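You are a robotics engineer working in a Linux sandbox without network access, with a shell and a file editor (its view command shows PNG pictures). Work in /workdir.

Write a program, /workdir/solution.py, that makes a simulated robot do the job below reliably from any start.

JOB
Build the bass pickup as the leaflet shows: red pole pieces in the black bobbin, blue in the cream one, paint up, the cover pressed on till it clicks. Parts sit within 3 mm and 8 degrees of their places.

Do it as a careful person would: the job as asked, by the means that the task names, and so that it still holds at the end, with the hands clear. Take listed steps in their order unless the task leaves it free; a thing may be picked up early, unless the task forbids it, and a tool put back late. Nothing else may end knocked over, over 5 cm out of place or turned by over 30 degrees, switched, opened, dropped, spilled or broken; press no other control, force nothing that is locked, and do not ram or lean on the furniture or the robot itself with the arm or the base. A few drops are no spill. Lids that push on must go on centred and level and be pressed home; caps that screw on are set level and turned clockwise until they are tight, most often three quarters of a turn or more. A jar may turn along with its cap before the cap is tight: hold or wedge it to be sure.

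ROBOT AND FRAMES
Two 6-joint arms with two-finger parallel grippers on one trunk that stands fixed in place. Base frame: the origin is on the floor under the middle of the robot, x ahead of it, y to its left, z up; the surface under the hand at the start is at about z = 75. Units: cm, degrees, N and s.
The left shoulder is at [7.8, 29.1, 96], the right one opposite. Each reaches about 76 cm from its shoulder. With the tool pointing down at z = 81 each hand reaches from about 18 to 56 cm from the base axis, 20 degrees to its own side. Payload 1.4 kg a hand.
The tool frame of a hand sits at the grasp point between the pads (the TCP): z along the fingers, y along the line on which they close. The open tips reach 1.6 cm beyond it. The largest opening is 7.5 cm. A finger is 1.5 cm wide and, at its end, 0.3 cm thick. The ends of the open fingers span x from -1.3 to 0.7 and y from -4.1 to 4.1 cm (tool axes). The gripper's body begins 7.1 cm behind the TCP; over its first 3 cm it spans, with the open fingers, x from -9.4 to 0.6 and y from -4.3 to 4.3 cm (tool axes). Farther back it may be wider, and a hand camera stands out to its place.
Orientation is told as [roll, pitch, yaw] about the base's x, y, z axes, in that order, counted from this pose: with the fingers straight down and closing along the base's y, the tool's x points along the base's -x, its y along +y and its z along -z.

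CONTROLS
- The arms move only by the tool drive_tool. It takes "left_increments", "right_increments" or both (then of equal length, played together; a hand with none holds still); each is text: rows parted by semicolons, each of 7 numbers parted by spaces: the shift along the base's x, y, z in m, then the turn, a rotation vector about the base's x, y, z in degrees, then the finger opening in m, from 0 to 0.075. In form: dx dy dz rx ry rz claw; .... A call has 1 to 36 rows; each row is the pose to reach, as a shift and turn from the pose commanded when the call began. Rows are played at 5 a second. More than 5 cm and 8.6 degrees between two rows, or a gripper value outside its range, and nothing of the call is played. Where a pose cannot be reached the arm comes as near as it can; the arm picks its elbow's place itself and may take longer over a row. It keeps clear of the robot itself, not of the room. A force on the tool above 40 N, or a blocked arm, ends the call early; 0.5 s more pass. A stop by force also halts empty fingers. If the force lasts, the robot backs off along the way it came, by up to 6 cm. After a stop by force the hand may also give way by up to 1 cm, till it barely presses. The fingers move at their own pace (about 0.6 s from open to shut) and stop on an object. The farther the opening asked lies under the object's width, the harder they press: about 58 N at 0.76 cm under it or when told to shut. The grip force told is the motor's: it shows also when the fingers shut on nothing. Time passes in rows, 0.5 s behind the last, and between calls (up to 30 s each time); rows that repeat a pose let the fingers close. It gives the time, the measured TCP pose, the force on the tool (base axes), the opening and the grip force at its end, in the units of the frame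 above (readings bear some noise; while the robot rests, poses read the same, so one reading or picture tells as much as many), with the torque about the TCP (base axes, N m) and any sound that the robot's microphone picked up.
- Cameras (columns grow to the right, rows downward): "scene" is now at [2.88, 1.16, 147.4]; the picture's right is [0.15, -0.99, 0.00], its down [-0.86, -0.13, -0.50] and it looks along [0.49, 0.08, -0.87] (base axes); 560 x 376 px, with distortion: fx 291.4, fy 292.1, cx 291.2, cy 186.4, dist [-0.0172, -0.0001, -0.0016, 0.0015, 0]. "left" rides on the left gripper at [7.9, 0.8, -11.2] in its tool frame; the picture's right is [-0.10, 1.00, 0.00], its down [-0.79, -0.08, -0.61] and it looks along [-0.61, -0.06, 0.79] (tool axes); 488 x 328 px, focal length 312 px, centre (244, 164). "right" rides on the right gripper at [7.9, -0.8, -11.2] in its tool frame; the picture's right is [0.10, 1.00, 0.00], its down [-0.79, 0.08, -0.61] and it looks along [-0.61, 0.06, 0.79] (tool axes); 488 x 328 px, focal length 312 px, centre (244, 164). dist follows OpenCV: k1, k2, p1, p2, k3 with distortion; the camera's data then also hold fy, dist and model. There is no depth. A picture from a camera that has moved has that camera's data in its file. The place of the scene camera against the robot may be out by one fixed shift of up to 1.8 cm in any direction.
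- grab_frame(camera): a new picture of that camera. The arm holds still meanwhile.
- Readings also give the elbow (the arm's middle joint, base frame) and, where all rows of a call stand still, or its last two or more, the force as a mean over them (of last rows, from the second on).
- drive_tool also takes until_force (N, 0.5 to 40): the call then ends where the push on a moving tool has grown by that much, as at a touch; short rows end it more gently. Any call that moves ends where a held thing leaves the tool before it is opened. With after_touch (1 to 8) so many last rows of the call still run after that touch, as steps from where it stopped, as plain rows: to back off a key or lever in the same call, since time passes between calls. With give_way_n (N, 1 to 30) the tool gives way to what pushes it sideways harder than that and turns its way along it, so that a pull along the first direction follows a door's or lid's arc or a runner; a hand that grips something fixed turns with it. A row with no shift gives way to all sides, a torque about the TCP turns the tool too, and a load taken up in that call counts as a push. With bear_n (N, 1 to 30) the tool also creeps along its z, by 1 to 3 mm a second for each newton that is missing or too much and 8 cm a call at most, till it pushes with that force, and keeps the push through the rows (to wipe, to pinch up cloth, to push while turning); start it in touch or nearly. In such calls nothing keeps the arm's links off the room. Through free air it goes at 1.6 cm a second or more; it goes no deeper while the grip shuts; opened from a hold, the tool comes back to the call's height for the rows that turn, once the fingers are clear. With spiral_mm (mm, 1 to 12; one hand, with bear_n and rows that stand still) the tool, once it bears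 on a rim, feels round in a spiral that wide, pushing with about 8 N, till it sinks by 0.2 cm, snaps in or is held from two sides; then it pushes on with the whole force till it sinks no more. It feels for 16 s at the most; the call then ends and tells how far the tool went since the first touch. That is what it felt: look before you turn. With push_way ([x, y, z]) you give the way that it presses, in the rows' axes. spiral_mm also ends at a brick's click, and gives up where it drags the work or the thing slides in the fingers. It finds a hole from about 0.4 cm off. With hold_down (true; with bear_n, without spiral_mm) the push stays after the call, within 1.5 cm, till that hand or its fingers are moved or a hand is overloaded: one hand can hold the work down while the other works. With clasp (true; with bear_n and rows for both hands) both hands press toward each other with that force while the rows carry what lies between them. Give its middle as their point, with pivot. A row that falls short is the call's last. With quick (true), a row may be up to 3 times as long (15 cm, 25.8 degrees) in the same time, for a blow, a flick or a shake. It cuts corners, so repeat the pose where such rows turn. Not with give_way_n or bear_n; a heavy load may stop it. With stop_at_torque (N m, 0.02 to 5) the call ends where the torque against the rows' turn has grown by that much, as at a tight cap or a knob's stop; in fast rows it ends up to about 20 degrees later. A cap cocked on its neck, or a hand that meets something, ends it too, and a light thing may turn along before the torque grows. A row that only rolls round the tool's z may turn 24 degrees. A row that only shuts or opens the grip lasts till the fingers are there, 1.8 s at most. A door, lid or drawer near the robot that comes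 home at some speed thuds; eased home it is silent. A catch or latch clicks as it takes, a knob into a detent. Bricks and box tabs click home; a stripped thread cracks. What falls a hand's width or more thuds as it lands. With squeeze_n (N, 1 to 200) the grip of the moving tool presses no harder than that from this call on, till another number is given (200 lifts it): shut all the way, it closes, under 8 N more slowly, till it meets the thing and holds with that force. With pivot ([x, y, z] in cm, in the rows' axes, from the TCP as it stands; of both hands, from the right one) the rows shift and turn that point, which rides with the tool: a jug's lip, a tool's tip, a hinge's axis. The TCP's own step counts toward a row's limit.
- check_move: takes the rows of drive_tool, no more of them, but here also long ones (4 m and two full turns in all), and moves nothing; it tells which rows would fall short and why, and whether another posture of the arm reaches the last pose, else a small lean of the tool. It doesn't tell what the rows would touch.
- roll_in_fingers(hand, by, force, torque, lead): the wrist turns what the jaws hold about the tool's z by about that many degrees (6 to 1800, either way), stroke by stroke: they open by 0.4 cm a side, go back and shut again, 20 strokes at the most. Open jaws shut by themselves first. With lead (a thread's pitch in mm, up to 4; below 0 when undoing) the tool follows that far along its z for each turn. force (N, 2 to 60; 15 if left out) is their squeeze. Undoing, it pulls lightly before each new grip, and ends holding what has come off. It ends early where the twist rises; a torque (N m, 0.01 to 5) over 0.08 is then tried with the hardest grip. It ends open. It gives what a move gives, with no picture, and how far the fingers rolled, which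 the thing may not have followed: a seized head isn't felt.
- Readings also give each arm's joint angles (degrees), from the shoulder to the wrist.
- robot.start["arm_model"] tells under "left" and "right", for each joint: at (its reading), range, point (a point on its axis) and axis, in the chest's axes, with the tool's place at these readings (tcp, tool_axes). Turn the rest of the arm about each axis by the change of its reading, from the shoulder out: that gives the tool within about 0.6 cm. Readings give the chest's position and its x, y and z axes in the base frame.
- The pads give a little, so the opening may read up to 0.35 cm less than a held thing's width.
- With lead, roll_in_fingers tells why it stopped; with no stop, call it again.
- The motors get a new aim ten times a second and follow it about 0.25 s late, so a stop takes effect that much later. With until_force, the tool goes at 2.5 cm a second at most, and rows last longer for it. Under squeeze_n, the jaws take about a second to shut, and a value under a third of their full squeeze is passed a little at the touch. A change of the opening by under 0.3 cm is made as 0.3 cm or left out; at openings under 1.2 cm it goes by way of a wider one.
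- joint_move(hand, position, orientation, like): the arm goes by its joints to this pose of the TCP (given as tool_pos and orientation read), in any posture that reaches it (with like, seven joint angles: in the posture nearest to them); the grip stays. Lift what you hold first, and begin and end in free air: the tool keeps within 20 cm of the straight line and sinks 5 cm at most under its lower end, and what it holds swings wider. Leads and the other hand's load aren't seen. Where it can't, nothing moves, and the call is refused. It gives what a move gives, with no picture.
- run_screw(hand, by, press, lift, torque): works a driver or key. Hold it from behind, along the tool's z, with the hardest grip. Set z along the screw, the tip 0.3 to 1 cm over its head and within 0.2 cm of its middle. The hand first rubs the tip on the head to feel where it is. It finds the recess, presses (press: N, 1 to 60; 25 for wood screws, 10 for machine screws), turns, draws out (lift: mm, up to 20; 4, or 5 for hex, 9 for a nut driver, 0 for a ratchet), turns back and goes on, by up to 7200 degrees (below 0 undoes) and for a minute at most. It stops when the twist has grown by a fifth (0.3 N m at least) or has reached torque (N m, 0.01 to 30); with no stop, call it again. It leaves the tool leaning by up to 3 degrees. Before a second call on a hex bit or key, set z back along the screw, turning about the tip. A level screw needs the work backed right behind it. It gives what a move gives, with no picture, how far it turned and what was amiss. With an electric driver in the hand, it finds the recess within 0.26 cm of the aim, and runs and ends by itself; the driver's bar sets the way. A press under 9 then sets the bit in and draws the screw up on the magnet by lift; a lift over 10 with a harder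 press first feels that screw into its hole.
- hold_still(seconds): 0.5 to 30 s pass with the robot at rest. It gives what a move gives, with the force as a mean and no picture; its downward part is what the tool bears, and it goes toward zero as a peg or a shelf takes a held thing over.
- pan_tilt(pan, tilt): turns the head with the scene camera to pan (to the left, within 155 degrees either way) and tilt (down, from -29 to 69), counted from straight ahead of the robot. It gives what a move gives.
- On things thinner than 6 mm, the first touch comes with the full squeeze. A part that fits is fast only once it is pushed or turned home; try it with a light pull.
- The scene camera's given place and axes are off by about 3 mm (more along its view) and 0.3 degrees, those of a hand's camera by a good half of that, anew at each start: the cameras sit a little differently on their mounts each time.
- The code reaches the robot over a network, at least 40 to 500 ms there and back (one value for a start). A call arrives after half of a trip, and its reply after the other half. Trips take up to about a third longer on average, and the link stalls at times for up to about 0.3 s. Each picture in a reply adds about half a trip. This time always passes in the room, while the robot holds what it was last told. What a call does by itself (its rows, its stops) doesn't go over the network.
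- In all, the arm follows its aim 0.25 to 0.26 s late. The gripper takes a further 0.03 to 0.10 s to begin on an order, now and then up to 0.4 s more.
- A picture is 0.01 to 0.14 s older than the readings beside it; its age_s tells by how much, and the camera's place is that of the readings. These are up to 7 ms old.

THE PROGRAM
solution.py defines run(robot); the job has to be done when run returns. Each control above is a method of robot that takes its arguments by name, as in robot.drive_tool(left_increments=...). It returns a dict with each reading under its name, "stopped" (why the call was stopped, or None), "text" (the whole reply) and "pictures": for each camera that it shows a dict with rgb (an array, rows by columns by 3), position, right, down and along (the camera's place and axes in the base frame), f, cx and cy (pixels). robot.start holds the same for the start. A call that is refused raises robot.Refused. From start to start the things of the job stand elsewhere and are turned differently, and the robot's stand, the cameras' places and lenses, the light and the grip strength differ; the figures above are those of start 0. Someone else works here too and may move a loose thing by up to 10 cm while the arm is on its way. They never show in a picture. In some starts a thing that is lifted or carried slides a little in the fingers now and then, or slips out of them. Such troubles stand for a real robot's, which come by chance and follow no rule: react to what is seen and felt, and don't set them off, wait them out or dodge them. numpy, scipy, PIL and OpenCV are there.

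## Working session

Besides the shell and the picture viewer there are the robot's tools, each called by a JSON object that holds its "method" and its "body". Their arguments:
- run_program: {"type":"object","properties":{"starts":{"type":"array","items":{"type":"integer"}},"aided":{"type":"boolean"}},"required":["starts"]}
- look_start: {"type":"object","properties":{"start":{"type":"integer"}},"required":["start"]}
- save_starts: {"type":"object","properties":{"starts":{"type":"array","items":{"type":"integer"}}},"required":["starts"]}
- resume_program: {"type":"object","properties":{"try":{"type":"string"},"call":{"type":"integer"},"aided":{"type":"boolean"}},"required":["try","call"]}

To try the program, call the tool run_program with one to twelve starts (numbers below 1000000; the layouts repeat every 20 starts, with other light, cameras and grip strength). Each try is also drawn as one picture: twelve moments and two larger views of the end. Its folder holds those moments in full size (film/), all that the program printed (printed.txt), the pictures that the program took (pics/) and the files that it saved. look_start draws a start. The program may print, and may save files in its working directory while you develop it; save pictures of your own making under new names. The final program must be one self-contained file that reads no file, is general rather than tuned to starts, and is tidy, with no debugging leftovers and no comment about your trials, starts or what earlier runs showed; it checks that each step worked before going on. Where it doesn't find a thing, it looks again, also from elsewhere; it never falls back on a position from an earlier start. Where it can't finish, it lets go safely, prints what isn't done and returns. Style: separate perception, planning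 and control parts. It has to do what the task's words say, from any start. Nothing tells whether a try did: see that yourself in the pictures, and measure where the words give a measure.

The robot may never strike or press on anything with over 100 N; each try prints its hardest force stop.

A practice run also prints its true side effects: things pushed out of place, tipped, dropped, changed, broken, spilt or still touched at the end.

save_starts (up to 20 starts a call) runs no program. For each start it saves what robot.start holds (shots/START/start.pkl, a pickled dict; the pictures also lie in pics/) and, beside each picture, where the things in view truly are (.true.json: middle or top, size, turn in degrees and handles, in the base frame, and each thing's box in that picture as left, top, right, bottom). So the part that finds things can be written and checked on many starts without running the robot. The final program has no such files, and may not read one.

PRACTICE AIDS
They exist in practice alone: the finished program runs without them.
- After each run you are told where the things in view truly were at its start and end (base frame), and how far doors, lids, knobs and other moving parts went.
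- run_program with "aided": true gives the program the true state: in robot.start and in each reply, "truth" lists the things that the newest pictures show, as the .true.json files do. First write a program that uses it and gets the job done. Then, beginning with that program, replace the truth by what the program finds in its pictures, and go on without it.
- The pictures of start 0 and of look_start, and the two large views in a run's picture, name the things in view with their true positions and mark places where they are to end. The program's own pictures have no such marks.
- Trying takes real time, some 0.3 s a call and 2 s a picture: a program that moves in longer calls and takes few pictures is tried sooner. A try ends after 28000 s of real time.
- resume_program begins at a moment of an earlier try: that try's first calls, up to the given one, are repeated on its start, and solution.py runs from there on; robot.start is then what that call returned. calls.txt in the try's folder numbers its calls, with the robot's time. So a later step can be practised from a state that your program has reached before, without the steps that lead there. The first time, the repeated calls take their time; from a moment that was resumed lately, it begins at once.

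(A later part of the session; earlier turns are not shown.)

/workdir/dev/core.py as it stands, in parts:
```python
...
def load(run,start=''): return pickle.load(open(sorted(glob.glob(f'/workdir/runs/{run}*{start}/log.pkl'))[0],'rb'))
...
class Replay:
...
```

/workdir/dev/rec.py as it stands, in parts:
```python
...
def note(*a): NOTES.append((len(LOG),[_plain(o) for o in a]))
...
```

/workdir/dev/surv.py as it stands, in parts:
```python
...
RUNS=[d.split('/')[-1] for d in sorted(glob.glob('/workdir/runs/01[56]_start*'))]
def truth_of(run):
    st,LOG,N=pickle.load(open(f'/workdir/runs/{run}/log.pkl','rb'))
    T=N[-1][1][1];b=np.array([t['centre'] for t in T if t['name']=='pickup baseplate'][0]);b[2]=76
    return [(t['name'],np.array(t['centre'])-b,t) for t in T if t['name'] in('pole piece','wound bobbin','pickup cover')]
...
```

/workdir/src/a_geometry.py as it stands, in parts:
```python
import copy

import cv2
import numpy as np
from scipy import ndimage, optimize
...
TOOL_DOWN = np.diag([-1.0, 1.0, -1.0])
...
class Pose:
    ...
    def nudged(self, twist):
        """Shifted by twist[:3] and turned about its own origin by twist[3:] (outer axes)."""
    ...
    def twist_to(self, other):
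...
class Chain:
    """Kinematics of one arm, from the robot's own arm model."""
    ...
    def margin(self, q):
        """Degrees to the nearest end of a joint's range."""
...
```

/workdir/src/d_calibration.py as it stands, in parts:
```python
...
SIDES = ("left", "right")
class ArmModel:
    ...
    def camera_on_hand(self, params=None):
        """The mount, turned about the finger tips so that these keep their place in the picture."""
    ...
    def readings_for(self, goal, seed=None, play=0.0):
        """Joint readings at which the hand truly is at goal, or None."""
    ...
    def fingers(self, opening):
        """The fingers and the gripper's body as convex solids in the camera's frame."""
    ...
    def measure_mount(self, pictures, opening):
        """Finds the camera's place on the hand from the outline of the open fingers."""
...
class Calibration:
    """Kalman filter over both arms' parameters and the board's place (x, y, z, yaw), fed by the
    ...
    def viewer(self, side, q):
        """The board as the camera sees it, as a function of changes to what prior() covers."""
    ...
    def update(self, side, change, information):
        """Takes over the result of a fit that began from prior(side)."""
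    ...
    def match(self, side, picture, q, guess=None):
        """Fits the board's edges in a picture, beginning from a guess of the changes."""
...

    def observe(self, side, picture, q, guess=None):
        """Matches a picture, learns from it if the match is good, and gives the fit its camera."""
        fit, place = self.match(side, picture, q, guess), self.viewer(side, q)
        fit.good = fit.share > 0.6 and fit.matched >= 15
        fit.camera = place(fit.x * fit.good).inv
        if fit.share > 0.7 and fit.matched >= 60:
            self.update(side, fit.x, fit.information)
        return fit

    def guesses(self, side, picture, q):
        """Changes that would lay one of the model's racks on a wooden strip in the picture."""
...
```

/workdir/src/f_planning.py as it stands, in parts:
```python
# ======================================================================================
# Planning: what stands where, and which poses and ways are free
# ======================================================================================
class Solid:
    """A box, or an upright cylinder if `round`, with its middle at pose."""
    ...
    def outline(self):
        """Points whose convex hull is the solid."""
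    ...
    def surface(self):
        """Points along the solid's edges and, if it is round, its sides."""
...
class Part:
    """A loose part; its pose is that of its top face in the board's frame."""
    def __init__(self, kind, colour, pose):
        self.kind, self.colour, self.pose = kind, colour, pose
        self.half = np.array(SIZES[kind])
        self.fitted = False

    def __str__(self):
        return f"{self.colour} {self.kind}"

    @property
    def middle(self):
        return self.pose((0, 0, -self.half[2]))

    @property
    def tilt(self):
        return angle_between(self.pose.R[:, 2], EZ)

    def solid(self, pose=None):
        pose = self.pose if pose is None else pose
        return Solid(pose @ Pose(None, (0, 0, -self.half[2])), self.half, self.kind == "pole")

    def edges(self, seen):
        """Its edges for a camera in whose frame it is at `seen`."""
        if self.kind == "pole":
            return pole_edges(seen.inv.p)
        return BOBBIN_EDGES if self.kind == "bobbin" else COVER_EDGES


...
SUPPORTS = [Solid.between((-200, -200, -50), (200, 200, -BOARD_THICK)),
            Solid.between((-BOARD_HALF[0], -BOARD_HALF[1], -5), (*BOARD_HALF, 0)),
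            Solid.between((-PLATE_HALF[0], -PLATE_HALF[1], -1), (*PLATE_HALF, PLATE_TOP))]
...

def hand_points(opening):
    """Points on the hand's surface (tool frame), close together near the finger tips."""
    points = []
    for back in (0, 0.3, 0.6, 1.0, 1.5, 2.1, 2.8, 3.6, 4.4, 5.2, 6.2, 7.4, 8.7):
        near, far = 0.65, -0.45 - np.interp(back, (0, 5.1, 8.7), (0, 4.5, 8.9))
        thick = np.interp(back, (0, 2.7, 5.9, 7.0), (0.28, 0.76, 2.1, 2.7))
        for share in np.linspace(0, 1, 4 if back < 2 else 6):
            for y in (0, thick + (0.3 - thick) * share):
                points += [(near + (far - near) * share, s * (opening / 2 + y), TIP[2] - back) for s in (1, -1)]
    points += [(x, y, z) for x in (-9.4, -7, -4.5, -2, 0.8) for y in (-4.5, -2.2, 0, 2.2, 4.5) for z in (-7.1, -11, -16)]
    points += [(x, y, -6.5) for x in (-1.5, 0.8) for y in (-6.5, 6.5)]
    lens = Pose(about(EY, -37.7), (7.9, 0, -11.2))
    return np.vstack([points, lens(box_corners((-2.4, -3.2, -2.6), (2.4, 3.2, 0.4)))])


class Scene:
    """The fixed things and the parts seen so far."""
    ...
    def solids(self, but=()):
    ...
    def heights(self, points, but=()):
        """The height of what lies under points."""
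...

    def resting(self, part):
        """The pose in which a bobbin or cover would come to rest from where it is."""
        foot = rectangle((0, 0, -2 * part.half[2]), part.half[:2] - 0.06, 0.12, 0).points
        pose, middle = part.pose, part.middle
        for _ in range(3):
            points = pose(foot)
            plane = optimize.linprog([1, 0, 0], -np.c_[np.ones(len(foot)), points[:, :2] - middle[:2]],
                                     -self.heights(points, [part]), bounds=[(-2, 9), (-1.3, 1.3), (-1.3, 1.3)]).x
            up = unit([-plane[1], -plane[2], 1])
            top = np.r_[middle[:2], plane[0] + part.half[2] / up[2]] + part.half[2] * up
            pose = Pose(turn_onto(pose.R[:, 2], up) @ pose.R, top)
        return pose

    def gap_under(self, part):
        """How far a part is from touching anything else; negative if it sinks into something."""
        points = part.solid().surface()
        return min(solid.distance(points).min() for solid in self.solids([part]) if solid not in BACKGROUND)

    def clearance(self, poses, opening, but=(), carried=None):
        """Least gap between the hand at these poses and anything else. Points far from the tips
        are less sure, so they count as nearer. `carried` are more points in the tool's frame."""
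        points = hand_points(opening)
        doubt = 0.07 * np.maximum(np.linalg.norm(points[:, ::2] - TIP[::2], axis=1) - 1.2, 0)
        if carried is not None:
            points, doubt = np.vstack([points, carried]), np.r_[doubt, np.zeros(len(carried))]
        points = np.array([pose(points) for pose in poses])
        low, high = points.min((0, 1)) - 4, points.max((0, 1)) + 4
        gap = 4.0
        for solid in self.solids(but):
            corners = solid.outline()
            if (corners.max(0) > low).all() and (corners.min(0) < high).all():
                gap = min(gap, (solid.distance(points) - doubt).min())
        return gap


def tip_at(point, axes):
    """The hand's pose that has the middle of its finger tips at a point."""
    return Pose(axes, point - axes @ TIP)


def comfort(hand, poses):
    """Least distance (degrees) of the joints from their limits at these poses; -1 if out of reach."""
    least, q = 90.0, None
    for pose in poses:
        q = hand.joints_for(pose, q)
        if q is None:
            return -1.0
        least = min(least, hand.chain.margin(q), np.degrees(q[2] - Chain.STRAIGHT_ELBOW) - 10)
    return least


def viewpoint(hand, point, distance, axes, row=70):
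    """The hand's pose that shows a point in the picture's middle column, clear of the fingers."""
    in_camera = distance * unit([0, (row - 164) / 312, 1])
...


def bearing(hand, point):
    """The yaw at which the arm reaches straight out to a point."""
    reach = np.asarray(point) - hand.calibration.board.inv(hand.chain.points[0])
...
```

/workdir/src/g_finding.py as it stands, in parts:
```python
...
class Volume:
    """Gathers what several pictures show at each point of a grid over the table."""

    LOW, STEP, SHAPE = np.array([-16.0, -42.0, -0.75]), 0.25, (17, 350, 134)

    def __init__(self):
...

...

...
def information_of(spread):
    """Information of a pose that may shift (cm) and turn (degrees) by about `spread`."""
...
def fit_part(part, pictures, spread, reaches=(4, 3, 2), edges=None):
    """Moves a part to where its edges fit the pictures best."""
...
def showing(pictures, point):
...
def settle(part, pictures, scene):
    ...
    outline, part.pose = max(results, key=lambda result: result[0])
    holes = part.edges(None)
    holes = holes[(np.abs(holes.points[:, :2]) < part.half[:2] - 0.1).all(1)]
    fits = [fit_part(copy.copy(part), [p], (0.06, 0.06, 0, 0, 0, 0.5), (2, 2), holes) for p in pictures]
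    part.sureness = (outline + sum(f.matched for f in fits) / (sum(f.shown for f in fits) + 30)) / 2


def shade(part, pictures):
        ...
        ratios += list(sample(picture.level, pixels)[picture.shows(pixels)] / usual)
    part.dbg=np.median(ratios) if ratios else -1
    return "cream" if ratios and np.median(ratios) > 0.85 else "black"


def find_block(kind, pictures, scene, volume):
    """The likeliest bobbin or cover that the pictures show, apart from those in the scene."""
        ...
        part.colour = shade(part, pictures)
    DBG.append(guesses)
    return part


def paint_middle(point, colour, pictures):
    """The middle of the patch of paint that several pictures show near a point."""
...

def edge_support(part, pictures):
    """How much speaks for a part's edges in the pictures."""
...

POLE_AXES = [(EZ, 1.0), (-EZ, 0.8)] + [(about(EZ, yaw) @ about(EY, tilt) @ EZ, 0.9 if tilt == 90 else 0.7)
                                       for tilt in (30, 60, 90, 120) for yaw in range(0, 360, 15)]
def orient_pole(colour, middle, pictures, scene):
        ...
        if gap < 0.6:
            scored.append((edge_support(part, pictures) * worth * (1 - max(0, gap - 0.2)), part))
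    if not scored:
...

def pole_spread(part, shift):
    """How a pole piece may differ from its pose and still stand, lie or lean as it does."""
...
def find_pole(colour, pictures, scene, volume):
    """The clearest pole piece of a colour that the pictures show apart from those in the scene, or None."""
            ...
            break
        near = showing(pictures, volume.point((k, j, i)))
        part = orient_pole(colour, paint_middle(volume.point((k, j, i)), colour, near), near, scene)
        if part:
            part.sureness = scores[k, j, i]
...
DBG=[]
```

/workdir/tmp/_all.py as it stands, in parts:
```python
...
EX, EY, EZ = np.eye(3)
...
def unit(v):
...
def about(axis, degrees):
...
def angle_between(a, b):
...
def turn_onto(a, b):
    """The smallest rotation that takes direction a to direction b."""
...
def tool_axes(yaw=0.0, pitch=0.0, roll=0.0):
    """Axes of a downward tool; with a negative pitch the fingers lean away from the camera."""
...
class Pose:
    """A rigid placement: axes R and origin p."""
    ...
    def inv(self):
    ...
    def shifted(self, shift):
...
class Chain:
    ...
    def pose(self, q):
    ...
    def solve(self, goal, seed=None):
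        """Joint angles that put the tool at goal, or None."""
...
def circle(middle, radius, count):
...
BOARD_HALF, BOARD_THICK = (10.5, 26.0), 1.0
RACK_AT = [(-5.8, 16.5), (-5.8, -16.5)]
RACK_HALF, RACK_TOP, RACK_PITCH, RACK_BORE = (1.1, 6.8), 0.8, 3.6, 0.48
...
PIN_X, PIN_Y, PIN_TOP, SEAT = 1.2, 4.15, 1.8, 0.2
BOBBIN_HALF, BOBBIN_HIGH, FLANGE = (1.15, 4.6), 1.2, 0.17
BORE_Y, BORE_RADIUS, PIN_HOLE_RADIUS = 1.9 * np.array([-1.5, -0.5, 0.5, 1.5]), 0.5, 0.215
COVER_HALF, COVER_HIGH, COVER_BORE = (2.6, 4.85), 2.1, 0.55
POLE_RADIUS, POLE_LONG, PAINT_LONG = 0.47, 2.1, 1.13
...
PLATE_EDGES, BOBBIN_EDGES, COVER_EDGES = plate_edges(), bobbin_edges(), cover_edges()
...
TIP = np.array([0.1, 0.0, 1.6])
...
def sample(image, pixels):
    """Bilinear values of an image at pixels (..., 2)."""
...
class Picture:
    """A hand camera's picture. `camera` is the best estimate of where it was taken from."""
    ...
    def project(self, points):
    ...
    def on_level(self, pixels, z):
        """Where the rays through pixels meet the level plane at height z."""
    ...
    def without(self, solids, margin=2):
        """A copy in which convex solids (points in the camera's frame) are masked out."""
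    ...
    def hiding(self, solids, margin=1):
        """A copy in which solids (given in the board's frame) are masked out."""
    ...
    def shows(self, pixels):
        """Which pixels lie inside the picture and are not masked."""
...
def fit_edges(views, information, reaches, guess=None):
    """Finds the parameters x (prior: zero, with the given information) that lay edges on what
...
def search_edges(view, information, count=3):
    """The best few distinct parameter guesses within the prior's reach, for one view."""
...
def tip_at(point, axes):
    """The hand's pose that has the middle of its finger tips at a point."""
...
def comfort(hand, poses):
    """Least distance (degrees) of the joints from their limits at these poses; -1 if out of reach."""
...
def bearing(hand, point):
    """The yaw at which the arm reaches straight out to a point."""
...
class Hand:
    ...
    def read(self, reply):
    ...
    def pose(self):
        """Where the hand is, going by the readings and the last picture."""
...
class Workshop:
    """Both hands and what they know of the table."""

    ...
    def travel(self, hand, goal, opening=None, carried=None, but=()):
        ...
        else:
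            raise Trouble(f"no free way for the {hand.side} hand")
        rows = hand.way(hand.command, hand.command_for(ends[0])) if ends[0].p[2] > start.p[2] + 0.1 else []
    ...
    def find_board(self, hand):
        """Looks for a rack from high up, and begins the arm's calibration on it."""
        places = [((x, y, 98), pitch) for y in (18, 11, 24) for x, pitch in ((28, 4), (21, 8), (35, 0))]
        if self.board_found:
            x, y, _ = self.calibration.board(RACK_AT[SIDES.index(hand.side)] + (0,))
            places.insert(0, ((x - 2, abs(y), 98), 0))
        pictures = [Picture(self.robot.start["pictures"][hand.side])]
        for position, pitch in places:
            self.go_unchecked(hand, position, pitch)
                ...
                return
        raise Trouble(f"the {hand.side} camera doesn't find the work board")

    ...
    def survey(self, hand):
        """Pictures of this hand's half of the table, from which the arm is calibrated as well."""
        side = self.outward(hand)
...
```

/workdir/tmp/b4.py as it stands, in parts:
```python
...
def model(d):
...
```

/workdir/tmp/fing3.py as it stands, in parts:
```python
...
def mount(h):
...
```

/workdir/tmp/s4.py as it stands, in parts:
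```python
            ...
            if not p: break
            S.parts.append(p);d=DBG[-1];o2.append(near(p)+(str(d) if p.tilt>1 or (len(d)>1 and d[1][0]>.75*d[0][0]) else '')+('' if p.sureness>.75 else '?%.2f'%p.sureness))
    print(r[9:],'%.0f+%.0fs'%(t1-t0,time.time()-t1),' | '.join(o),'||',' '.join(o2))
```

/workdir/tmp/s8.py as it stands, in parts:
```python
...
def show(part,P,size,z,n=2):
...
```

View /workdir/tmp/a.png

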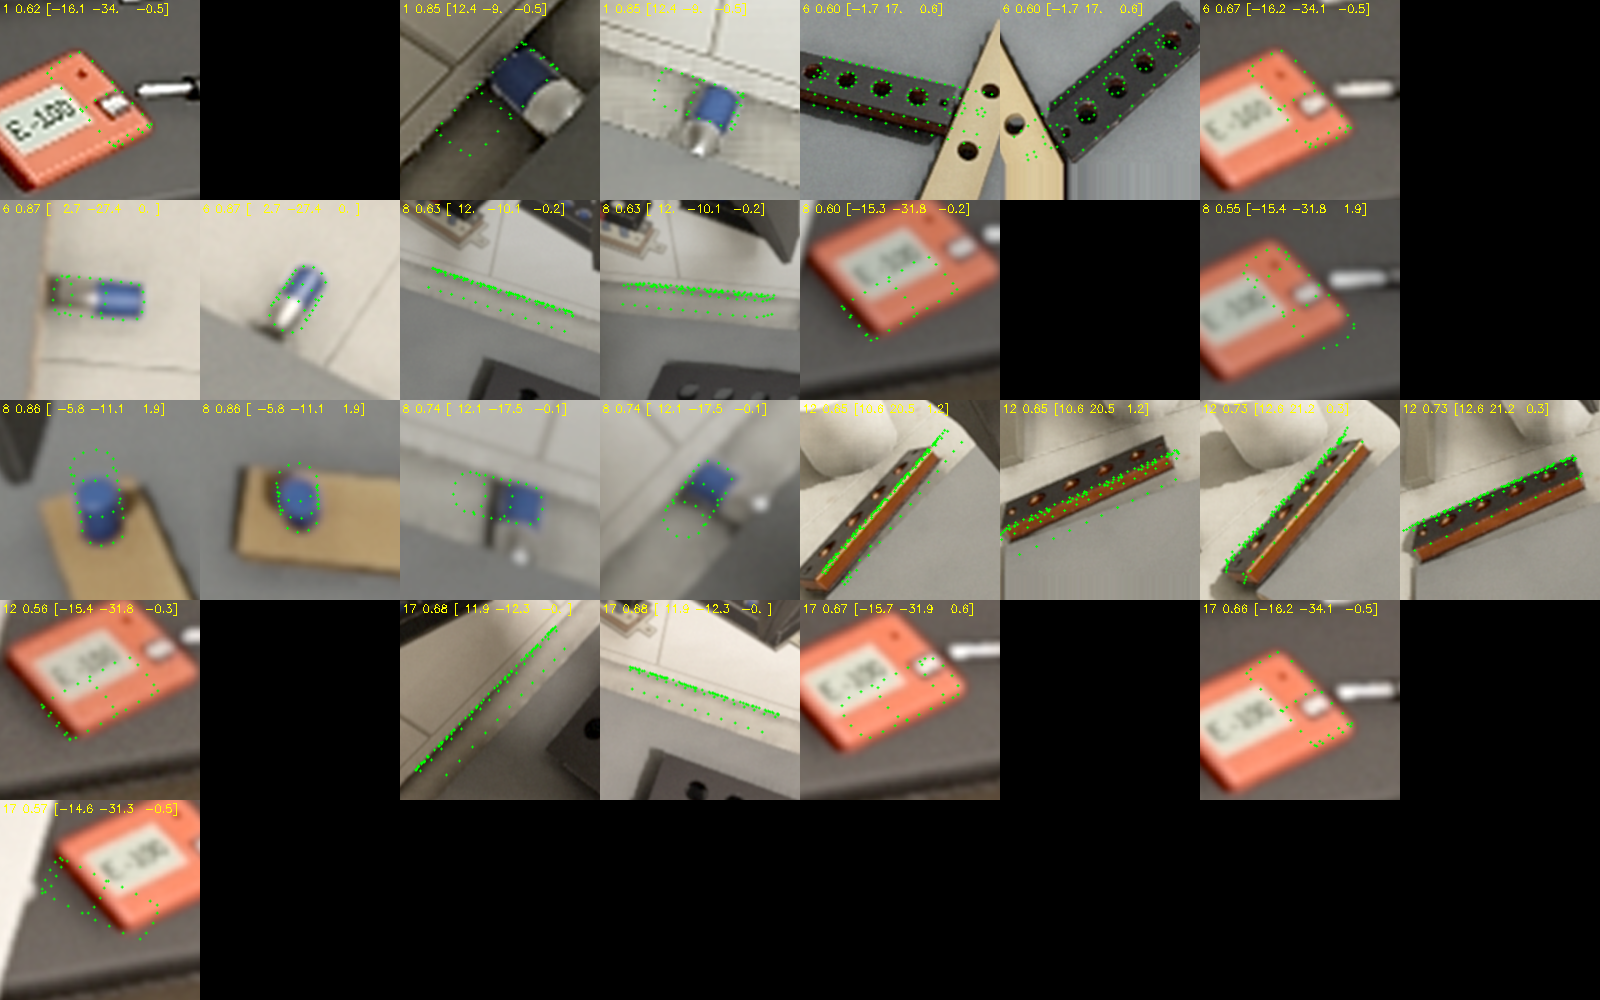

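```bash
cd /workdir && python3 - <<'E'
s=open('/workdir/src/g_finding.py').read()
s=s.replace("np.array([-16.0, -42.0, -0.75]), 0.25, (17, 350, 134)","np.array([-14.5, -42.0, -0.75]), 0.25, (17, 350, 128)")
a=s.index("def paint_middle(");b=s.index("def edge_support(")
s=s[:a]+'''def paint_patches(point, colour, pictures):
    """For each picture that shows a pole's worth of paint near a point: the picture, the pixels
    around the point, and how clearly each shows paint."""
    for picture in pictures:
        radius = 1.05 * picture.focal / np.linalg.norm(point - picture.camera.p)
        steps = np.linspace(-radius, radius, 25)
        disc = np.stack(np.meshgrid(steps, steps), -1).reshape(-1, 2)
        disc = disc[np.hypot(*disc.T) <= radius] + picture.project(point)
        paint = sample(picture.paint(colour), disc)
        if picture.shows(disc).mean() > 0.85 and 0.1 < paint.mean() < 0.7:
            yield picture, disc, paint


def paint_middle(point, colour, pictures):
    """The middle of the patch of paint that several pictures show near a point."""
    for _ in range(3):
        normal, right = 0.02 * np.eye(3), 0.02 * point
        for picture, disc, paint in paint_patches(point, colour, pictures):
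            ray = unit(picture.rays(paint @ disc / paint.sum()))
            across = np.eye(3) - np.outer(ray, ray)
            normal, right = normal + across, right + across @ picture.camera.p
        point = np.linalg.solve(normal, right)
    return point


def meets_paint(pose, eye, rays):
    """Which rays from the eye meet a pole piece at this pose on its paint."""
    eye, rays = pose.inv(eye), rays @ pose.R + 1e-9
    square, middle = (rays[:, :2] ** 2).sum(1), -rays[:, :2] @ eye[:2]
    chord = np.sqrt(np.maximum(middle ** 2 - square * (eye[:2] @ eye[:2] - POLE_RADIUS ** 2), 0))
    ends = np.sort((np.array([[0], [-POLE_LONG]]) - eye[2]) / rays[:, 2], 0)
    enter, leave = np.maximum((middle - chord) / square, ends[0]), np.minimum((middle + chord) / square, ends[1])
    return (enter < leave) & (eye[2] + enter * rays[:, 2] > -PAINT_LONG)


def paint_mismatch(pose, patches):
    """How unlike the patches of paint are to those that a pole piece at this pose would show."""
    total = 0.0
    for picture, disc, paint in patches:
        expected = meets_paint(pose, picture.camera.p, picture.rays(disc)) + 1e-6
        shift = expected @ disc / expected.sum() - paint @ disc / paint.sum()
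        expected = meets_paint(pose, picture.camera.p, picture.rays(disc + shift))
        total += np.abs(expected - paint).sum() / paint.sum()
    return total / len(patches)


'''+s[b:]
a=s.index("POLE_AXES =");b=s.index("def pole_spread(")
s=s[:a]+'''POLE_AXES = [(EZ, 0.0), (-EZ, 0.5)] + [(about(EZ, yaw) @ about(EY, tilt) @ EZ, 0.2 if tilt == 90 else 0.8)
                                       for tilt in (30, 60, 90, 120) for yaw in range(0, 360, 15)]


def orient_pole(colour, point, pictures, scene):
    """The pole piece whose paint is near a point (standing, upside down, lying or leaning), or None."""
    middle = paint_middle(point, colour, pictures)
    patches = list(paint_patches(middle, colour, pictures))
    pictures = [picture for picture, _, _ in patches]
    scored = []
    for axis, rarity in POLE_AXES:
        part = Part("pole", colour, Pose(turn_onto(EZ, axis), middle + axis * PAINT_LONG / 2))
        gap = abs(scene.gap_under(part))
        if gap < 0.6 and len(patches) > 1:
            scored.append((rarity + (gap / 0.25) ** 2 + 12 * paint_mismatch(part.pose, patches)
                           - 0.08 * edge_support(part, pictures) / len(pictures), part, paint_mismatch(part.pose, patches),edge_support(part, pictures) / len(pictures)))
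    if not scored:
        return None
    scored.sort(key=lambda pair: pair[0]);DBG.append([(float(round(s,1)),round(p.tilt),round(np.degrees(np.arctan2(*p.pose.R[1::-1,2]))),round(float(a),2),round(b)) for s,p,a,b in scored if s==scored[0][0] or angle_between(p.pose.R[:,2],scored[0][1].pose.R[:,2])>25][:2])
    part = min(scored, key=lambda pair: pair[0])[1]
    if abs(part.tilt % 90 - 45) > 40:
        foot = part.solid().surface()[:, 2].min()
        levels = scene.floors(part)
        part.pose = part.pose.shifted(EZ * (levels[np.abs(levels - foot).argmin()] - foot))
    fit_part(part, pictures, pole_spread(part, 0.15), (3, 2))
    return part


'''+s[b:]
s=s.replace('''        near = showing(pictures, volume.point((k, j, i)))
        part = orient_pole(colour, paint_middle(volume.point((k, j, i)), colour, near), near, scene)
''','''        part = orient_pole(colour, volume.point((k, j, i)), pictures, scene)
''')
s=s.replace('''    fits = [fit_part(copy.copy(part), [p], (0.06, 0.06, 0, 0, 0, 0.5), (2, 2), holes) for p in pictures]
''','''    fits = [fit_part(copy.copy(part), [p], (0.06, 0.06, 0, 0, 0, 0.5), (2, 2), holes) for p in pictures]
''')
open('/workdir/src/g_finding.py','w').write(s)
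s=open('/workdir/src/f_planning.py').read()
s=s.replace('''        points = part.solid().surface()
        return min(''','''        points = part.solid().surface()
        if self.in_bore(part):
            return points[:, 2].min() - self.floors(part)[0]
        return min(''')
s=s.replace('''    def resting(self''','''    def in_bore(self, part):
        """Whether a pole piece stands in a hole of a rack or of a bobbin."""
        bores = [(x, y + k * RACK_PITCH, 0) for x, y in RACK_AT for k in (-1.5, -0.5, 0.5, 1.5)]
        bores += [p.pose((0, y, 0)) for p in self.parts if p.kind == "bobbin" for y in BORE_Y]
        nearest = np.linalg.norm((bores - part.middle)[:, :2], axis=1).min()
        return part.kind == "pole" and abs(part.tilt - 90) > 80 and nearest < 0.35

    def floors(self, part):
        """The heights on which a pole piece at about its place may rest."""
        if self.in_bore(part):
            return np.array([SEAT if np.hypot(*part.middle[:2]) < 4 else 0.0])
        return self.heights(part.middle + circle((0, 0, 0), 0.35, 8).points)

    def resting(self''')
s=s.replace('''        return BOBBIN_EDGES if self.kind == "bobbin" else COVER_EDGES''','''        edges = BOBBIN_EDGES if self.kind == "bobbin" else COVER_EDGES
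        if angle_between(seen.inv.p, EZ) > 68:
            return edges[edges.drop != 0]
        return edges''')
open('/workdir/src/f_planning.py','w').write(s)
s=open('/workdir/src/g_finding.py').read()
s=s.replace('''    holes = part.edges(None)
    holes = holes[(np.abs(holes.points[:, :2]) < part.half[:2] - 0.1).all(1)]
    fits = [fit_part(copy.copy(part), [p], (0.06, 0.06, 0, 0, 0, 0.5), (2, 2), holes) for p in pictures]
''','''    holes = part.edges(Pose(None, -EZ))
    fits = [fit_part(copy.copy(part), [p], (0.06, 0.06, 0, 0, 0, 0.5), (2, 2), holes[holes.drop == 0])
            for p in pictures if angle_between(p.camera.p - part.pose.p, part.pose.R[:, 2]) < 62]
''')
open('/workdir/src/g_finding.py','w').write(s)
E
sed -i 's/(len(d)>1 and d\[1\]\[0\]>.75\*d\[0\]\[0\])/(len(d)>1 and d[1][0]<1+d[0][0])/' tmp/s4.py; python3 tmp/s4.py | sed 's/e1 e1 e1 e1/+/g;s/, /,/g'
```

```text
0 3+5s e1  0.90 (0.00) | e0 b0.5 0.80 (0.00) | e1 t7/7 c1.6 0.88 (0.00) || + +
1 2+5s e1  0.91 (0.00) | e0 c1.5 0.94 (0.00) | e1 t7/8 b0.4 0.77 (0.00) || + e1 e1 t90/90[(1.3,90,180,0.21,19),(3.3,90,0,0.31,10)] e0 t90/90[(3.5,90,0,0.27,4),(5.0,120,-60,0.38,6)] e1
2 4+5s e1  0.84 (0.00) | e0 c1.4 0.68 (0.44) | e1 t17/15 b0.4 0.57 (0.44) || + + t90/90[(0.0,90,180,0.17,28),(1.1,90,-15,0.18,16)]
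3 3+5s e1  0.89 (0.00) | e1 c1.6 0.91 (0.00) | e1 b0.4 0.67 (0.53) || e1 e1 e1 e0 t90/90[(2.6,90,0,0.24,9),(4.4,90,30,0.34,-1)] +
4 3+5s e1  0.83 (0.00) | e1 t7/8 c1.4 0.63 (0.47) | e1 b0.4 0.59 (0.45) || + +
5 2+5s e1  0.83 (0.00) | e1 b0.4 0.80 (0.00) | e0 c1.6 0.91 (0.00) || + +
11 3+4s e0 t6/7  0.89 (0.00) | e0 b0.4 0.77 (0.00) | e3 t52/40 c1.2 0.31 (0.23) || + e1 e1 e1 t89/90[(-0.1,90,180,0.16,29),(0.3,90,0,0.14,21)] e1
12 3+4s e1 t6/7  0.82 (0.00) | e3 c1.4 0.60 (0.40) | e2 t29/27 b0.5 0.49 (0.40) || + +
14 3+4s e1 t1/0  0.77 (0.00) | e0 c1.6 0.87 (0.00) | e1 b0.4 0.66 (0.50) || e1 e2 e1 e2 e1 t90/90[(1.5,90,-105,0.21,15),(2.7,90,-75,0.26,7)] e1 e1 t90/90[(0.2,90,180,0.15,25),(2.5,90,0,0.18,10)] e1
17 3+5s e1  0.85 (0.00) | e1 c1.4 0.84 (0.00) | e1 b0.3 0.66 (0.51) || + e0 t90/90[(2.3,90,-90,0.27,14),(3.9,90,-60,0.31,0)] e1 e1 e1
18 3+4s e1  0.87 (0.00) | e0 t23/23 c1.4 0.80 (0.00) | e0 b0.4 0.73 (0.57) || + +
19 3+5s e1  0.90 (0.00) | e1 t7/8 c1.3 0.76 (0.00) | e1 b0.4 0.71 (0.56) || + e1 e0 t90/90[(1.4,90,180,0.22,20),(3.4,90,0,0.31,9)] e1 e1
6 3+5s e1  0.81 (0.00) | e1 c1.3 0.79 (0.00) | e0 b0.4 0.72 (0.60) || + e0 t90/90[(4.5,90,-90,0.23,15),(4.6,120,-90,0.34,11)] e1 e1 e1
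8 3+5s e1  0.77 (0.00) | e0 c1.4 0.81 (0.00) | e1 b0.4 0.68 (0.49) || + e1 e1 e1 e8 t122/90[(7.0,120,-60,0.55,7),(8.4,120,-30,0.62,-2)]?0.74
9 3+4s e1 t1/0  0.80 (0.00) | e0 b0.4 0.76 (0.00) | e2 t10/10 c1.4 0.70 (0.44) || e1 e2 e2 e3 e1 e0 t89/90[(0.1,90,180,0.17,29),(1.5,90,0,0.18,13)] e1 e1
```

```bash
cd /workdir && git add -A >/dev/null; git commit -qm "detectors" ; cut -c1-130 runs/014_start10/printed.txt | head -40; cat > tmp/k1.py <<'E'
import sys; sys.path.insert(0,'/workdir/dev')
from surv import *
R=Replay(RUNS[3]);W=Workshop(R);C=W.calibration;h=W.hands[0]
print('rows: board x; for spot (-1,11); cols yaw-bearing -180..165; entries min/max feasible pitch')
for bx,by in ((29.2,8),(39.2,0),(49.2,-7),(49.2,8)):
    C.state[24:26]=bx,by
    for spot in ((0,11,0.3),(-11.5,11,-.7)):
        p=np.array(spot);b=bearing(h,p);o=[]
        for dy in range(-135,136,30):
            ok=[pi for pi in range(-48,45,3) if comfort(h,[tip_at(p,tool_axes(b+dy,pi)),tip_at(p+EZ*2.5,tool_axes(b+dy,pi))])>4]
            o.append('%3d:%3d'%(min(ok),max(ok)) if ok else '   -   ')
        print(bx,by,spot[0],'%4.0f'%b,' '.join(o))
E
python3 tmp/k1.py
```

```text
[92] final [0.16 1.13 1.15 0.33 0.18 0.08] 195 211
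[92] left 3.0 -10 [-7.9 14.5  2.1]
[94] hover 47 66 [-0.02 -0.01 -0.    0.   -0.    0.  ]
[96]  pick err [-1.44  1.13 -1.55  0.49  0.56 -1.24] 48 68
[98]  pick err [ 0.76 -0.23 -0.04  0.14 -0.22 -0.02] 53 66
[99] width 0.84 17.1 []
[100] held 16 23 [-2.15  0.02 -1.06  0.23 -1.79 -0.02]
[103] above [ 1.78  0.17 16.87 -0.82 -0.82] ray [11.92 -8.19] 16 24 126 183 lag 2.3
[105] trial [-1.79  2.61  2.82  0.84  0.74] ray [-0.18  1.35] 14 24 82 140 lag 1.9
[107] touch [ 0.82 -0.48 -1.92  0.32 -0.19] ray [-0.32  0.42] 13 23 86 142 lag 2.7
[109]    push [-0.03 -0.31 -6.57  0.27  0.14] ray [-3.9   2.75] 14 25 72 133 lag 2.0
[111] touch [-1.65  0.98 -0.07 -0.3   0.02] ray [-1.69  1.01] 20 25 86 138 lag 3.9
[113]    push [-0.78  0.26 -0.7  -0.9  -0.28] ray [-1.2   0.59] 16 25 83 139 lag 6.6
[115] touch [ 0.75 -0.9  -1.93 -0.48 -0.35] ray [-0.39  0.  ] 15 25 80 140 lag 2.4
[117]    push [ 1.15 -1.18 -5.37 -0.34 -0.18] ray [-2.    1.33] 9 25 76 136 lag 2.8
[119] touch [ 0.74 -0.52 -2.17 -0.06 -0.6 ] ray [-0.52  0.48] 17 24 80 138 lag 2.2
[121]    push [ 0.87 -0.55 -5.45  0.07 -0.91] ray [-2.34  1.98] 13 24 79 136 lag 2.7
[123] touch [-0.96  1.07 -0.61  0.4  -0.07] ray [-1.32  1.35] 15 23 87 137 lag 3.3
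[125]    push [-0.81  0.82 -0.73  0.26  0.04] ray [-1.23  1.16] 17 25 81 136 lag 6.5
[127] touch [-1.22  0.14 -0.49  0.18  0.53] ray [-1.5   0.37] 18 25 79 137 lag 3.4
[129]    push [-1.05  0.   -0.55 -0.03  0.57] ray [-1.37  0.26] 17 25 79 137 lag 6.6
[131] touch [-0.16 -0.81 -0.93 -0.05  0.67] ray [-0.69 -0.37] 15 25 79 138 lag 3.1
[133]    push [-0.03 -0.91 -0.89 -0.06  0.69] ray [-0.55 -0.49] 14 24 79 137 lag 6.4
[135] touch [ 0.51  0.3  -0.82 -0.07  0.55] ray [0.03 0.68] 17 25 91 143 lag 3.5
[137]    push [ 0.58  0.17 -0.96  0.05  0.74] ray [0.01 0.62] 13 25 87 143 lag 6.4
[139] touch [ 0.31 -0.61 -1.18  0.05  0.71] ray [-0.39 -0.05] 16 25 83 141 lag 3.3
[141]    push [ 0.32 -0.85 -5.53  0.34  0.76] ray [-2.98  1.75] 9 24 74 136 lag 2.5
[143] touch [-0.18  1.16 -0.64 -0.04 -0.08] ray [-0.57  1.46] 18 25 81 140 lag 3.6
[145]    push [-0.05  1.12 -0.66  0.01 -0.12] ray [-0.46  1.44] 17 24 85 141 lag 6.5
[147] touch [ 0.49 -0.15 -1.59  0.35 -0.55] ray [-0.48  0.59] 18 24 86 142 lag 2.6
[149]    push [ 0.74 -0.77 -5.55  0.61 -0.36] ray [-2.66  1.83] 10 23 69 136 lag 2.8
[151] touch [ 0.12 -0.78 -1.32  0.18  0.1 ] ray [-0.68 -0.15] 15 24 81 139 lag 3.4
[153]    push [ 0.38 -0.75 -5.59 -0.07  0.46] ray [-3.01  1.94] 14 24 75 136 lag 2.6
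[155] touch [-0.5   0.33 -0.61  0.19  0.17] ray [-0.87  0.63] 19 24 83 138 lag 3.6
[157]    push [-0.21  0.27 -0.75  0.14 -0.  ] ray [-0.66  0.63] 19 24 79 139 lag 6.8
[159] touch [-0.11  0.53 -0.73  0.12 -0.3 ] ray [-0.55  0.89] 20 24 83 140 lag 3.4
[161]    push [-0.01  0.5  -0.79  0.23 -0.36] ray [-0.5   0.88] 18 23 79 140 lag 6.5
[161] successes 6 of 14
rows: board x; for spot (-1,11); cols yaw-bearing -180..165; entries min/max feasible pitch
29.2 8 0  -25  21: 42 -24: 42 -48: 42 -48: 42 -42: 42 -42: 42 -48: 42 -48: 42 -24: 42  21: 42
29.2 8 -11.5  -43   6: 42 -18: 42 -42: 42 -27: 42 -21: 42 -21: 42 -27: 42 -42: 42 -18: 42   6: 42
39.2 0 0  -30    -    -27: 42 -48: 42 -48: 27 -48: 18 -48: 18 -48: 27 -48: 42 -27: 42    -   
39.2 0 -11.5  -41  30: 42 -24: 42 -48: 42 -48: 42 -48: 36 -48: 36 -48: 42 -48: 42 -24: 42  30: 42
49.2 -7 0  -31    -    -21: 42 -48:  3 -48: -6 -48: -6 -48: -6 -48: -6 -48:  3 -21: 42    -   
49.2 -7 -11.5  -39    -    -27: 42 -48: 42 -48: 21 -48: 15 -48: 15 -48: 21 -48: 42 -27: 42    -   
49.2 8 0  -14    -    -27: 42 -48: 30 -48: 12 -48:  6 -48:  6 -48: 12 -48: 30 -27: 42    -   
49.2 8 -11.5  -19    -    -24: 42 -48: 42 -48: 36 -48: 27 -48: 27 -48: 36 -48: 42 -24: 42    -   bash: git: command not found
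bash: git: command not found
```

```bash
cd /workdir && python3 - <<'E'
import pickle,glob
seen=set()
for f in sorted(glob.glob('runs/00[3-8]*/log.pkl')+glob.glob('runs/01[0-2]*/log.pkl')):
    try: L=pickle.load(open(f,'rb'))
    except Exception as e: continue
    L=L[1] if isinstance(L,tuple) else L
    for e in L:
        r=e[-1] if isinstance(e,(tuple,list)) else None
        if isinstance(r,dict) and 'text' in r:
            for l in r['text'].split('\n'):
                if not l.startswith(('time','left_','right_','chest')) and l[:25] not in seen and len(seen)<14: seen.add(l[:25]);print(f[5:8],repr(l[:330]),'|',str(r['stopped'])[:80],'|',r.get('left_tool_pos') if 'commanded' in l else '')
print([k for k in r if k not in('text','pictures')])
E
```

```text
010 "left joints allow a turn about the tool's z of: [90.0, -160.0]" | None | 
010 "right joints allow a turn about the tool's z of: [160.0, -90.0]" | None | 
010 'taken' | None | 
011 'the left tool went since the first touch: [0.03, 0.01, -0.1]' | None | 
['stopped', 'taken']
```

```bash
cd /workdir && grep -rh -o "commanded pose is now.\{0,260\}" runs/*/printed.txt runs/*/calls.txt 2>/dev/null | head -3; grep -rh "stopped\|Stopped" runs/00[3-8]*/printed.txt | head -3 | cut -c1-400; ls runs/005_start10; python3 - <<'E'
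import pickle,glob,re
n=0
for f in sorted(glob.glob('/workdir/runs/*/*.pkl')):
    b=open(f,'rb').read()
    for m in re.finditer(rb'commanded pose is now',b):
        print(f,b[m.start()-300:m.end()+200]);n+=1;break
    if n>1: break
E
```

```text
commanded pose is now the measured one
commanded pose is now the measured one
dict_keys(['stopped', 'text', 'time', 'left_tool_pos', 'left_orientation', 'left_wrist_force', 'left_torque', 'left_grip_width', 'left_finger_force', 'left_joint angles', 'left_elbow', 'right_tool_pos', 'right_orientation', 'right_wrist_force', 'right_torque', 'right_grip_width', 'right_finger_force', 'right_joint angles', 'right_elbow', 'chest position', 'chest axes', 'truth', 'pictures', 'arm_mo
stopped in row 1 (left hand): the force on the tool passed its limit at 40 N (the readings are from after the stop); the commanded pose is now the measured one
stopped in row 5 (left hand): the force on the tool passed its limit at 75 N (the readings are from after the stop); the commanded pose is now the measured one
calls.txt
film
film.png
log.pkl
pics
printed.txt
solution.py
```

```bash
cd /workdir && mkdir -p bak && cp -r src bak/src1 && python3 - <<'E'
s=open('/workdir/src/f_planning.py').read()
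a=s.index("def tip_at(")
scene=s[:a].replace("# Planning: what stands where, and which poses and ways are free","# The scene: what stands where")
scene=scene.replace('''        self.fitted = False

    def __str__(self):
        return f"{self.colour} {self.kind}"
''','''        self.fitted = False
        self.sureness = 0.0

    def __str__(self):
        return f"{self.colour} {self.kind}"

    def at(self, pose):
        moved = copy.copy(self)
        moved.pose = pose
        return moved

    @property
    def foot(self):
        return self.pose((0, 0, -2 * self.half[2]))
''')
scene=scene.replace('''    def solid(self, pose=None):
        pose = self.pose if pose is None else pose
        return Solid(pose @ Pose(None, (0, 0, -self.half[2])), self.half, self.kind == "pole")
''','''    def solid(self):
        return Solid(Pose(self.pose.R, self.middle), self.half, self.kind == "pole")
''')
open('/workdir/src/e_scene.py','w').write(scene)
import os
os.remove('/workdir/src/f_planning.py');os.rename('/workdir/src/g_finding.py','/workdir/src/f_finding.py')
s=open('/workdir/src/f_finding.py').read()
s=s.replace("    part.dbg=np.median(ratios) if ratios else -1\n","").replace("    DBG.append(guesses)\n","").replace("\nDBG=[]\n","")
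s=s.replace(", part, paint_mismatch(part.pose, patches),edge_support(part, pictures) / len(pictures)))",", part))")
import re
s=re.sub(r"    scored.sort\(key=lambda pair: pair\[0\]\);DBG.*\n","",s)
s+='''

def paint_score(part, picture):
    """How well the paint around a pole piece agrees with its pose: 1 at best, 0 or less if it isn't there."""
    middle = part.pose((0, 0, -PAINT_LONG / 2))
    steps = np.linspace(-1, 1, 25) * picture.focal / np.linalg.norm(middle - picture.camera.p)
    pixels = np.stack(np.meshgrid(steps, steps), -1).reshape(-1, 2) + picture.project(middle)
    paint = sample(picture.paint(part.colour), pixels)
    expected = meets_paint(part.pose, picture.camera.p, picture.rays(pixels)) & picture.shows(pixels)
    return (paint[expected].sum() - 0.7 * paint[~expected].sum()) / (expected.sum() + 10)


def follow(part, picture, spread, frame=Pose()):
    """Looks in one picture for a part that may have moved by about `spread` along a frame's axes.
    The fit has the part's pose, a score to compare fits by, and whether the part was seen."""
    local, eye = frame.inv @ part.pose, picture.camera.inv @ frame
    view = picture, part.edges(eye @ local), lambda x: eye @ local.nudged(x)
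    information = information_of(spread)
    fits = [fit_edges([view], information, (3, 2, 2), guess)
            for guess in [np.zeros(6)] + search_edges(view, information, 4)]
    for fit in fits:
        fit.pose = frame @ local.nudged(fit.x)
        fit.score = fit.matched - 0.35 * fit.shown - 0.5 * fit.x @ information @ fit.x
        fit.seen = fit.share > 0.5 and fit.matched > 40
        if part.kind == "pole":
            paint = fit.paint = paint_score(part.at(fit.pose), picture)
            fit.score, fit.seen = fit.score + 40 * paint, paint > 0.25
    return max(fits, key=lambda fit: fit.score)
'''
open('/workdir/src/f_finding.py','w').write(s)
E
cat > src/g_planning.py <<'E'
# ======================================================================================
# Planning: grips, places and ways
# ======================================================================================

@dataclass
class Handling:
    """How a kind of part is gripped and brought into its place (cm)."""
    opening: float  # of the fingers on the way to the part
    release: float  # of the fingers when they let go of it
    depth: float    # of the finger tips below its top
    rim: float      # above its place, where it lands if it is off
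    push: float     # below the rim, to try whether it goes in
    capture: float  # how far off it may be and still go in


HANDLING = {"pole": Handling(2.3, 1.55, 0.8, BOBBIN_HIGH, 0.7, 0.045),
            "bobbin": Handling(3.6, 2.8, 0.7, PIN_TOP - SEAT, 0.55, 0.1),
            "cover": Handling(6.6, 6.0, 0.9, BOBBIN_HIGH, 0.6, 0.08)}
SQUEEZE = 20
PITCH_RANGE = (-46, 41)
STANDS_UP_TO = 12


def slots():
    """The parts in their places, in the order of the leaflet."""
    rows = (("black", "red", PIN_X), ("cream", "blue", -PIN_X))
    return ([Part("bobbin", shade, Pose(None, (x, 0, SEAT + BOBBIN_HIGH))) for shade, _, x in rows]
            + [Part("pole", paint, Pose(None, (x, y * np.sign(x), SEAT + POLE_LONG)))
               for _, paint, x in rows for y in BORE_Y]
            + [Part("cover", "black", Pose(None, (0, 0, SEAT + COVER_HIGH)))])


def tip_at(point, axes):
    """The hand's pose that has the middle of its finger tips at a point."""
    return Pose(axes, point - axes @ TIP)


def lowest_tip_at(point, yaw, pitch):
    """The hand's pose that has the lowest corner of its finger tips at the height of a point."""
    return tip_at(point + 0.53 * abs(np.sin(np.radians(pitch))) * EZ, tool_axes(yaw, pitch))


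def upward(pose):
    """The way up along the fingers' faces."""
    return unit(EZ - pose.R[2, 1] * pose.R[:, 1])


def comfort(hand, poses):
    """Least distance (degrees) of the joints from their limits at these poses; -1 if out of reach."""
    least, q = 90.0, None
    for pose in poses:
        q = hand.joints_for(pose, q)
        if q is None:
            return -1.0
        least = min(least, hand.chain.margin(q), np.degrees(q[2] - Chain.STRAIGHT_ELBOW) - 10)
    return least


def viewpoint(hand, point, distance, axes):
    """The hand's pose that shows a point in the picture's middle column, clear of the fingers."""
    return Pose(axes, point - axes @ hand.model.mount(distance * unit([0, -0.3, 1])))


def bearing(hand, point):
    """The yaw at which the arm reaches straight out to a point."""
    reach = np.asarray(point) - hand.calibration.board.inv(hand.chain.points[0])
    return np.degrees(np.arctan2(reach[1], reach[0]))


def cheapest(options, extra_cost):
    """The option (cost, ...) whose cost plus extra cost is least, with that sum as its cost; or None."""
    best = None
    for option in sorted(options, key=lambda o: o[0]):
        if best and option[0] >= best[0]:
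            break
        total = option[0] + extra_cost(*option[1:])
        if total < (best[0] if best else np.inf):
            best = (total, *option[1:])
    return best


class Planner:
    """Chooses among poses of the hands. A `grasp` is the pose of a part in the hand's frame."""

    SPOTS = [np.array([x, y, 0.0]) for x in (-2, 1, 4, 7, -8.5) for y in np.arange(-22.5, 23, 2.5)]

    def __init__(self, scene, hands):
        self.scene, self.hands = scene, hands
        self.random = np.random.default_rng(0)
        self.whim = 0.0

    def vary(self, options):
        """After failures the costs are shaken, so that the same choice isn't made over and over."""
        return [(option[0] + self.whim * self.random.random(), *option[1:]) for option in options]

    def strain(self, hand, pose, opening, part, rise=3.5):
        """The cost of working at a pose; infinite if the hand doesn't fit there or can't reach it."""
        up = upward(pose)
        gap = self.scene.clearance([pose.shifted(up * h) for h in (0, 0.7, 1.5, 3)], opening, [part])
        ease = comfort(hand, [pose, pose.shifted(up * rise)]) if gap > 0.04 else -1
        return np.inf if ease < 4 else 0.6 * max(0, 25 - ease) + 30 * max(0, 0.4 - gap)

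    def grips(self, hand, part):
        """Poses of the hand around a part, as (cost, hand, pose, opening)."""
        handling, ahead = HANDLING[part.kind], bearing(hand, part.middle)
        if part.kind != "pole":
            poses = self.block_grips(part, handling)
        elif abs(part.tilt - 90) > 70:
            point = part.middle + (POLE_LONG / 2 - handling.depth) * EZ
            poses = [(0.3 * abs(pitch) + 0.04 * abs(yaw), lowest_tip_at(point, ahead + yaw, pitch))
                     for yaw in range(-105, 106, 15) for pitch in (0, -10, -20, -30, 12)]
        else:
            heading = np.degrees(np.arctan2(part.pose.R[1, 2], part.pose.R[0, 2]))
            poses = [(8 * abs(along - 0.7), lowest_tip_at(part.pose((0, 0, -along)) - 0.39 * EZ, yaw, pitch))
                     for yaw in (heading, heading + 180) for pitch in range(-43, 39, 3) for along in (0.45, 0.7, 1.0)]
        cost = 0.15 * abs(ahead)
        return [(cost + more + narrow, hand, pose, opening) for more, pose in poses
                for narrow, opening in ((0, handling.opening), (6, handling.release + 0.15))]

    @staticmethod
    def block_grips(part, handling):
        """Grips across a bobbin or cover. If it is tilted sideways the hand may stay more upright."""
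        roll = np.degrees(np.arcsin(part.pose.R[2, 0]))
        slope = np.degrees(np.arcsin(part.pose.R[2, 1]))
        for back in (0, 14, 26, 38)[:1 + int(abs(roll) + 4) // 13]:
            frame = part.pose @ Pose(about(EY, np.sign(roll) * back), (0, 0, -0.6 * (back > 0)))
            for along, yaw, pitch, less in itertools.product((0, 1.5, -1.5, 3, -3), (90, -90),
                                                             (0, -10, -20, -30, 12, 24), (0, 0.2)):
                point = np.array([0, along, less - (handling.depth if back == 0 else 0.3)])
                yield (3 * abs(along) + 0.3 * abs(pitch) + 0.1 * abs(pitch - slope * np.sign(yaw)) + 2 * back
                       + 25 * less, frame @ lowest_tip_at(point, yaw, pitch))

    def release_height(self, pose, slot, part):
        """How far above its place a part has to be let go to keep the fingers clear."""
        handling = HANDLING[slot.kind]
        for height in np.arange(0.1, handling.rim - 0.5, 0.1):
            if self.scene.clearance([pose.shifted(EZ * height)], handling.release, [part]) > 0.12:
                return height
        return None

    def insertion(self, hand, part, grasp, slot):
        """The best way to put a gripped part in its place: (cost, the part's pose there), or None."""
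        handling, ahead = HANDLING[slot.kind], bearing(hand, slot.pose.p)
        if angle_between(grasp.R[:, 2], -EZ) > 36 or abs(grasp.R[1, 2]) > 0.14:
            return None
        if slot.kind == "pole":
            upright = turn_onto(TOOL_DOWN @ grasp.R[:, 2], EZ) @ TOOL_DOWN @ grasp.R
            options = [(0.04 * abs(yaw), Pose(about(EZ, ahead + yaw) @ upright, slot.pose.p))
                       for yaw in range(-90, 91, 15)]
        else:
            options = [(0.0, Pose(about(EZ, yaw), slot.pose.p)) for yaw in (0, 180)]

        def strain(goal):
            pose = (goal @ grasp.inv).shifted(EZ * (handling.rim - 0.55))
            return 2 * self.strain(hand, pose, handling.release, part, 3.0)
        return cheapest(self.vary(options), strain)

    def direct(self, part, slot):
        """A grip with which the part can go straight to its place: (cost, hand, pose, opening), or None."""
        known = {}

        def strain(hand, pose, opening):
            grasp = pose.inv @ part.pose
            key = (hand.side, *np.round(grasp.R[:, 2], 2), *np.round(grasp.p, 1))
            if key not in known:
                known[key] = self.insertion(hand, part, grasp, slot)
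            return known[key][0] + self.strain(hand, pose, opening, part) if known[key] else np.inf
        return cheapest(self.vary([g for hand in self.hands for g in self.grips(hand, part)]), strain)

    @staticmethod
    def standing_pitch(grasp):
        """The pitch of the hand at which a gripped part is upright."""
        return np.degrees(np.arctan2(grasp.R[0, 2], -grasp.R[2, 2]))

    def left_tilt(self, grasp):
        """How far from upright a gripped part stays when the hand pitches as far as it can."""
        pitch = self.standing_pitch(grasp)
        return abs(pitch - np.clip(pitch, *PITCH_RANGE))

    def raising(self, part):
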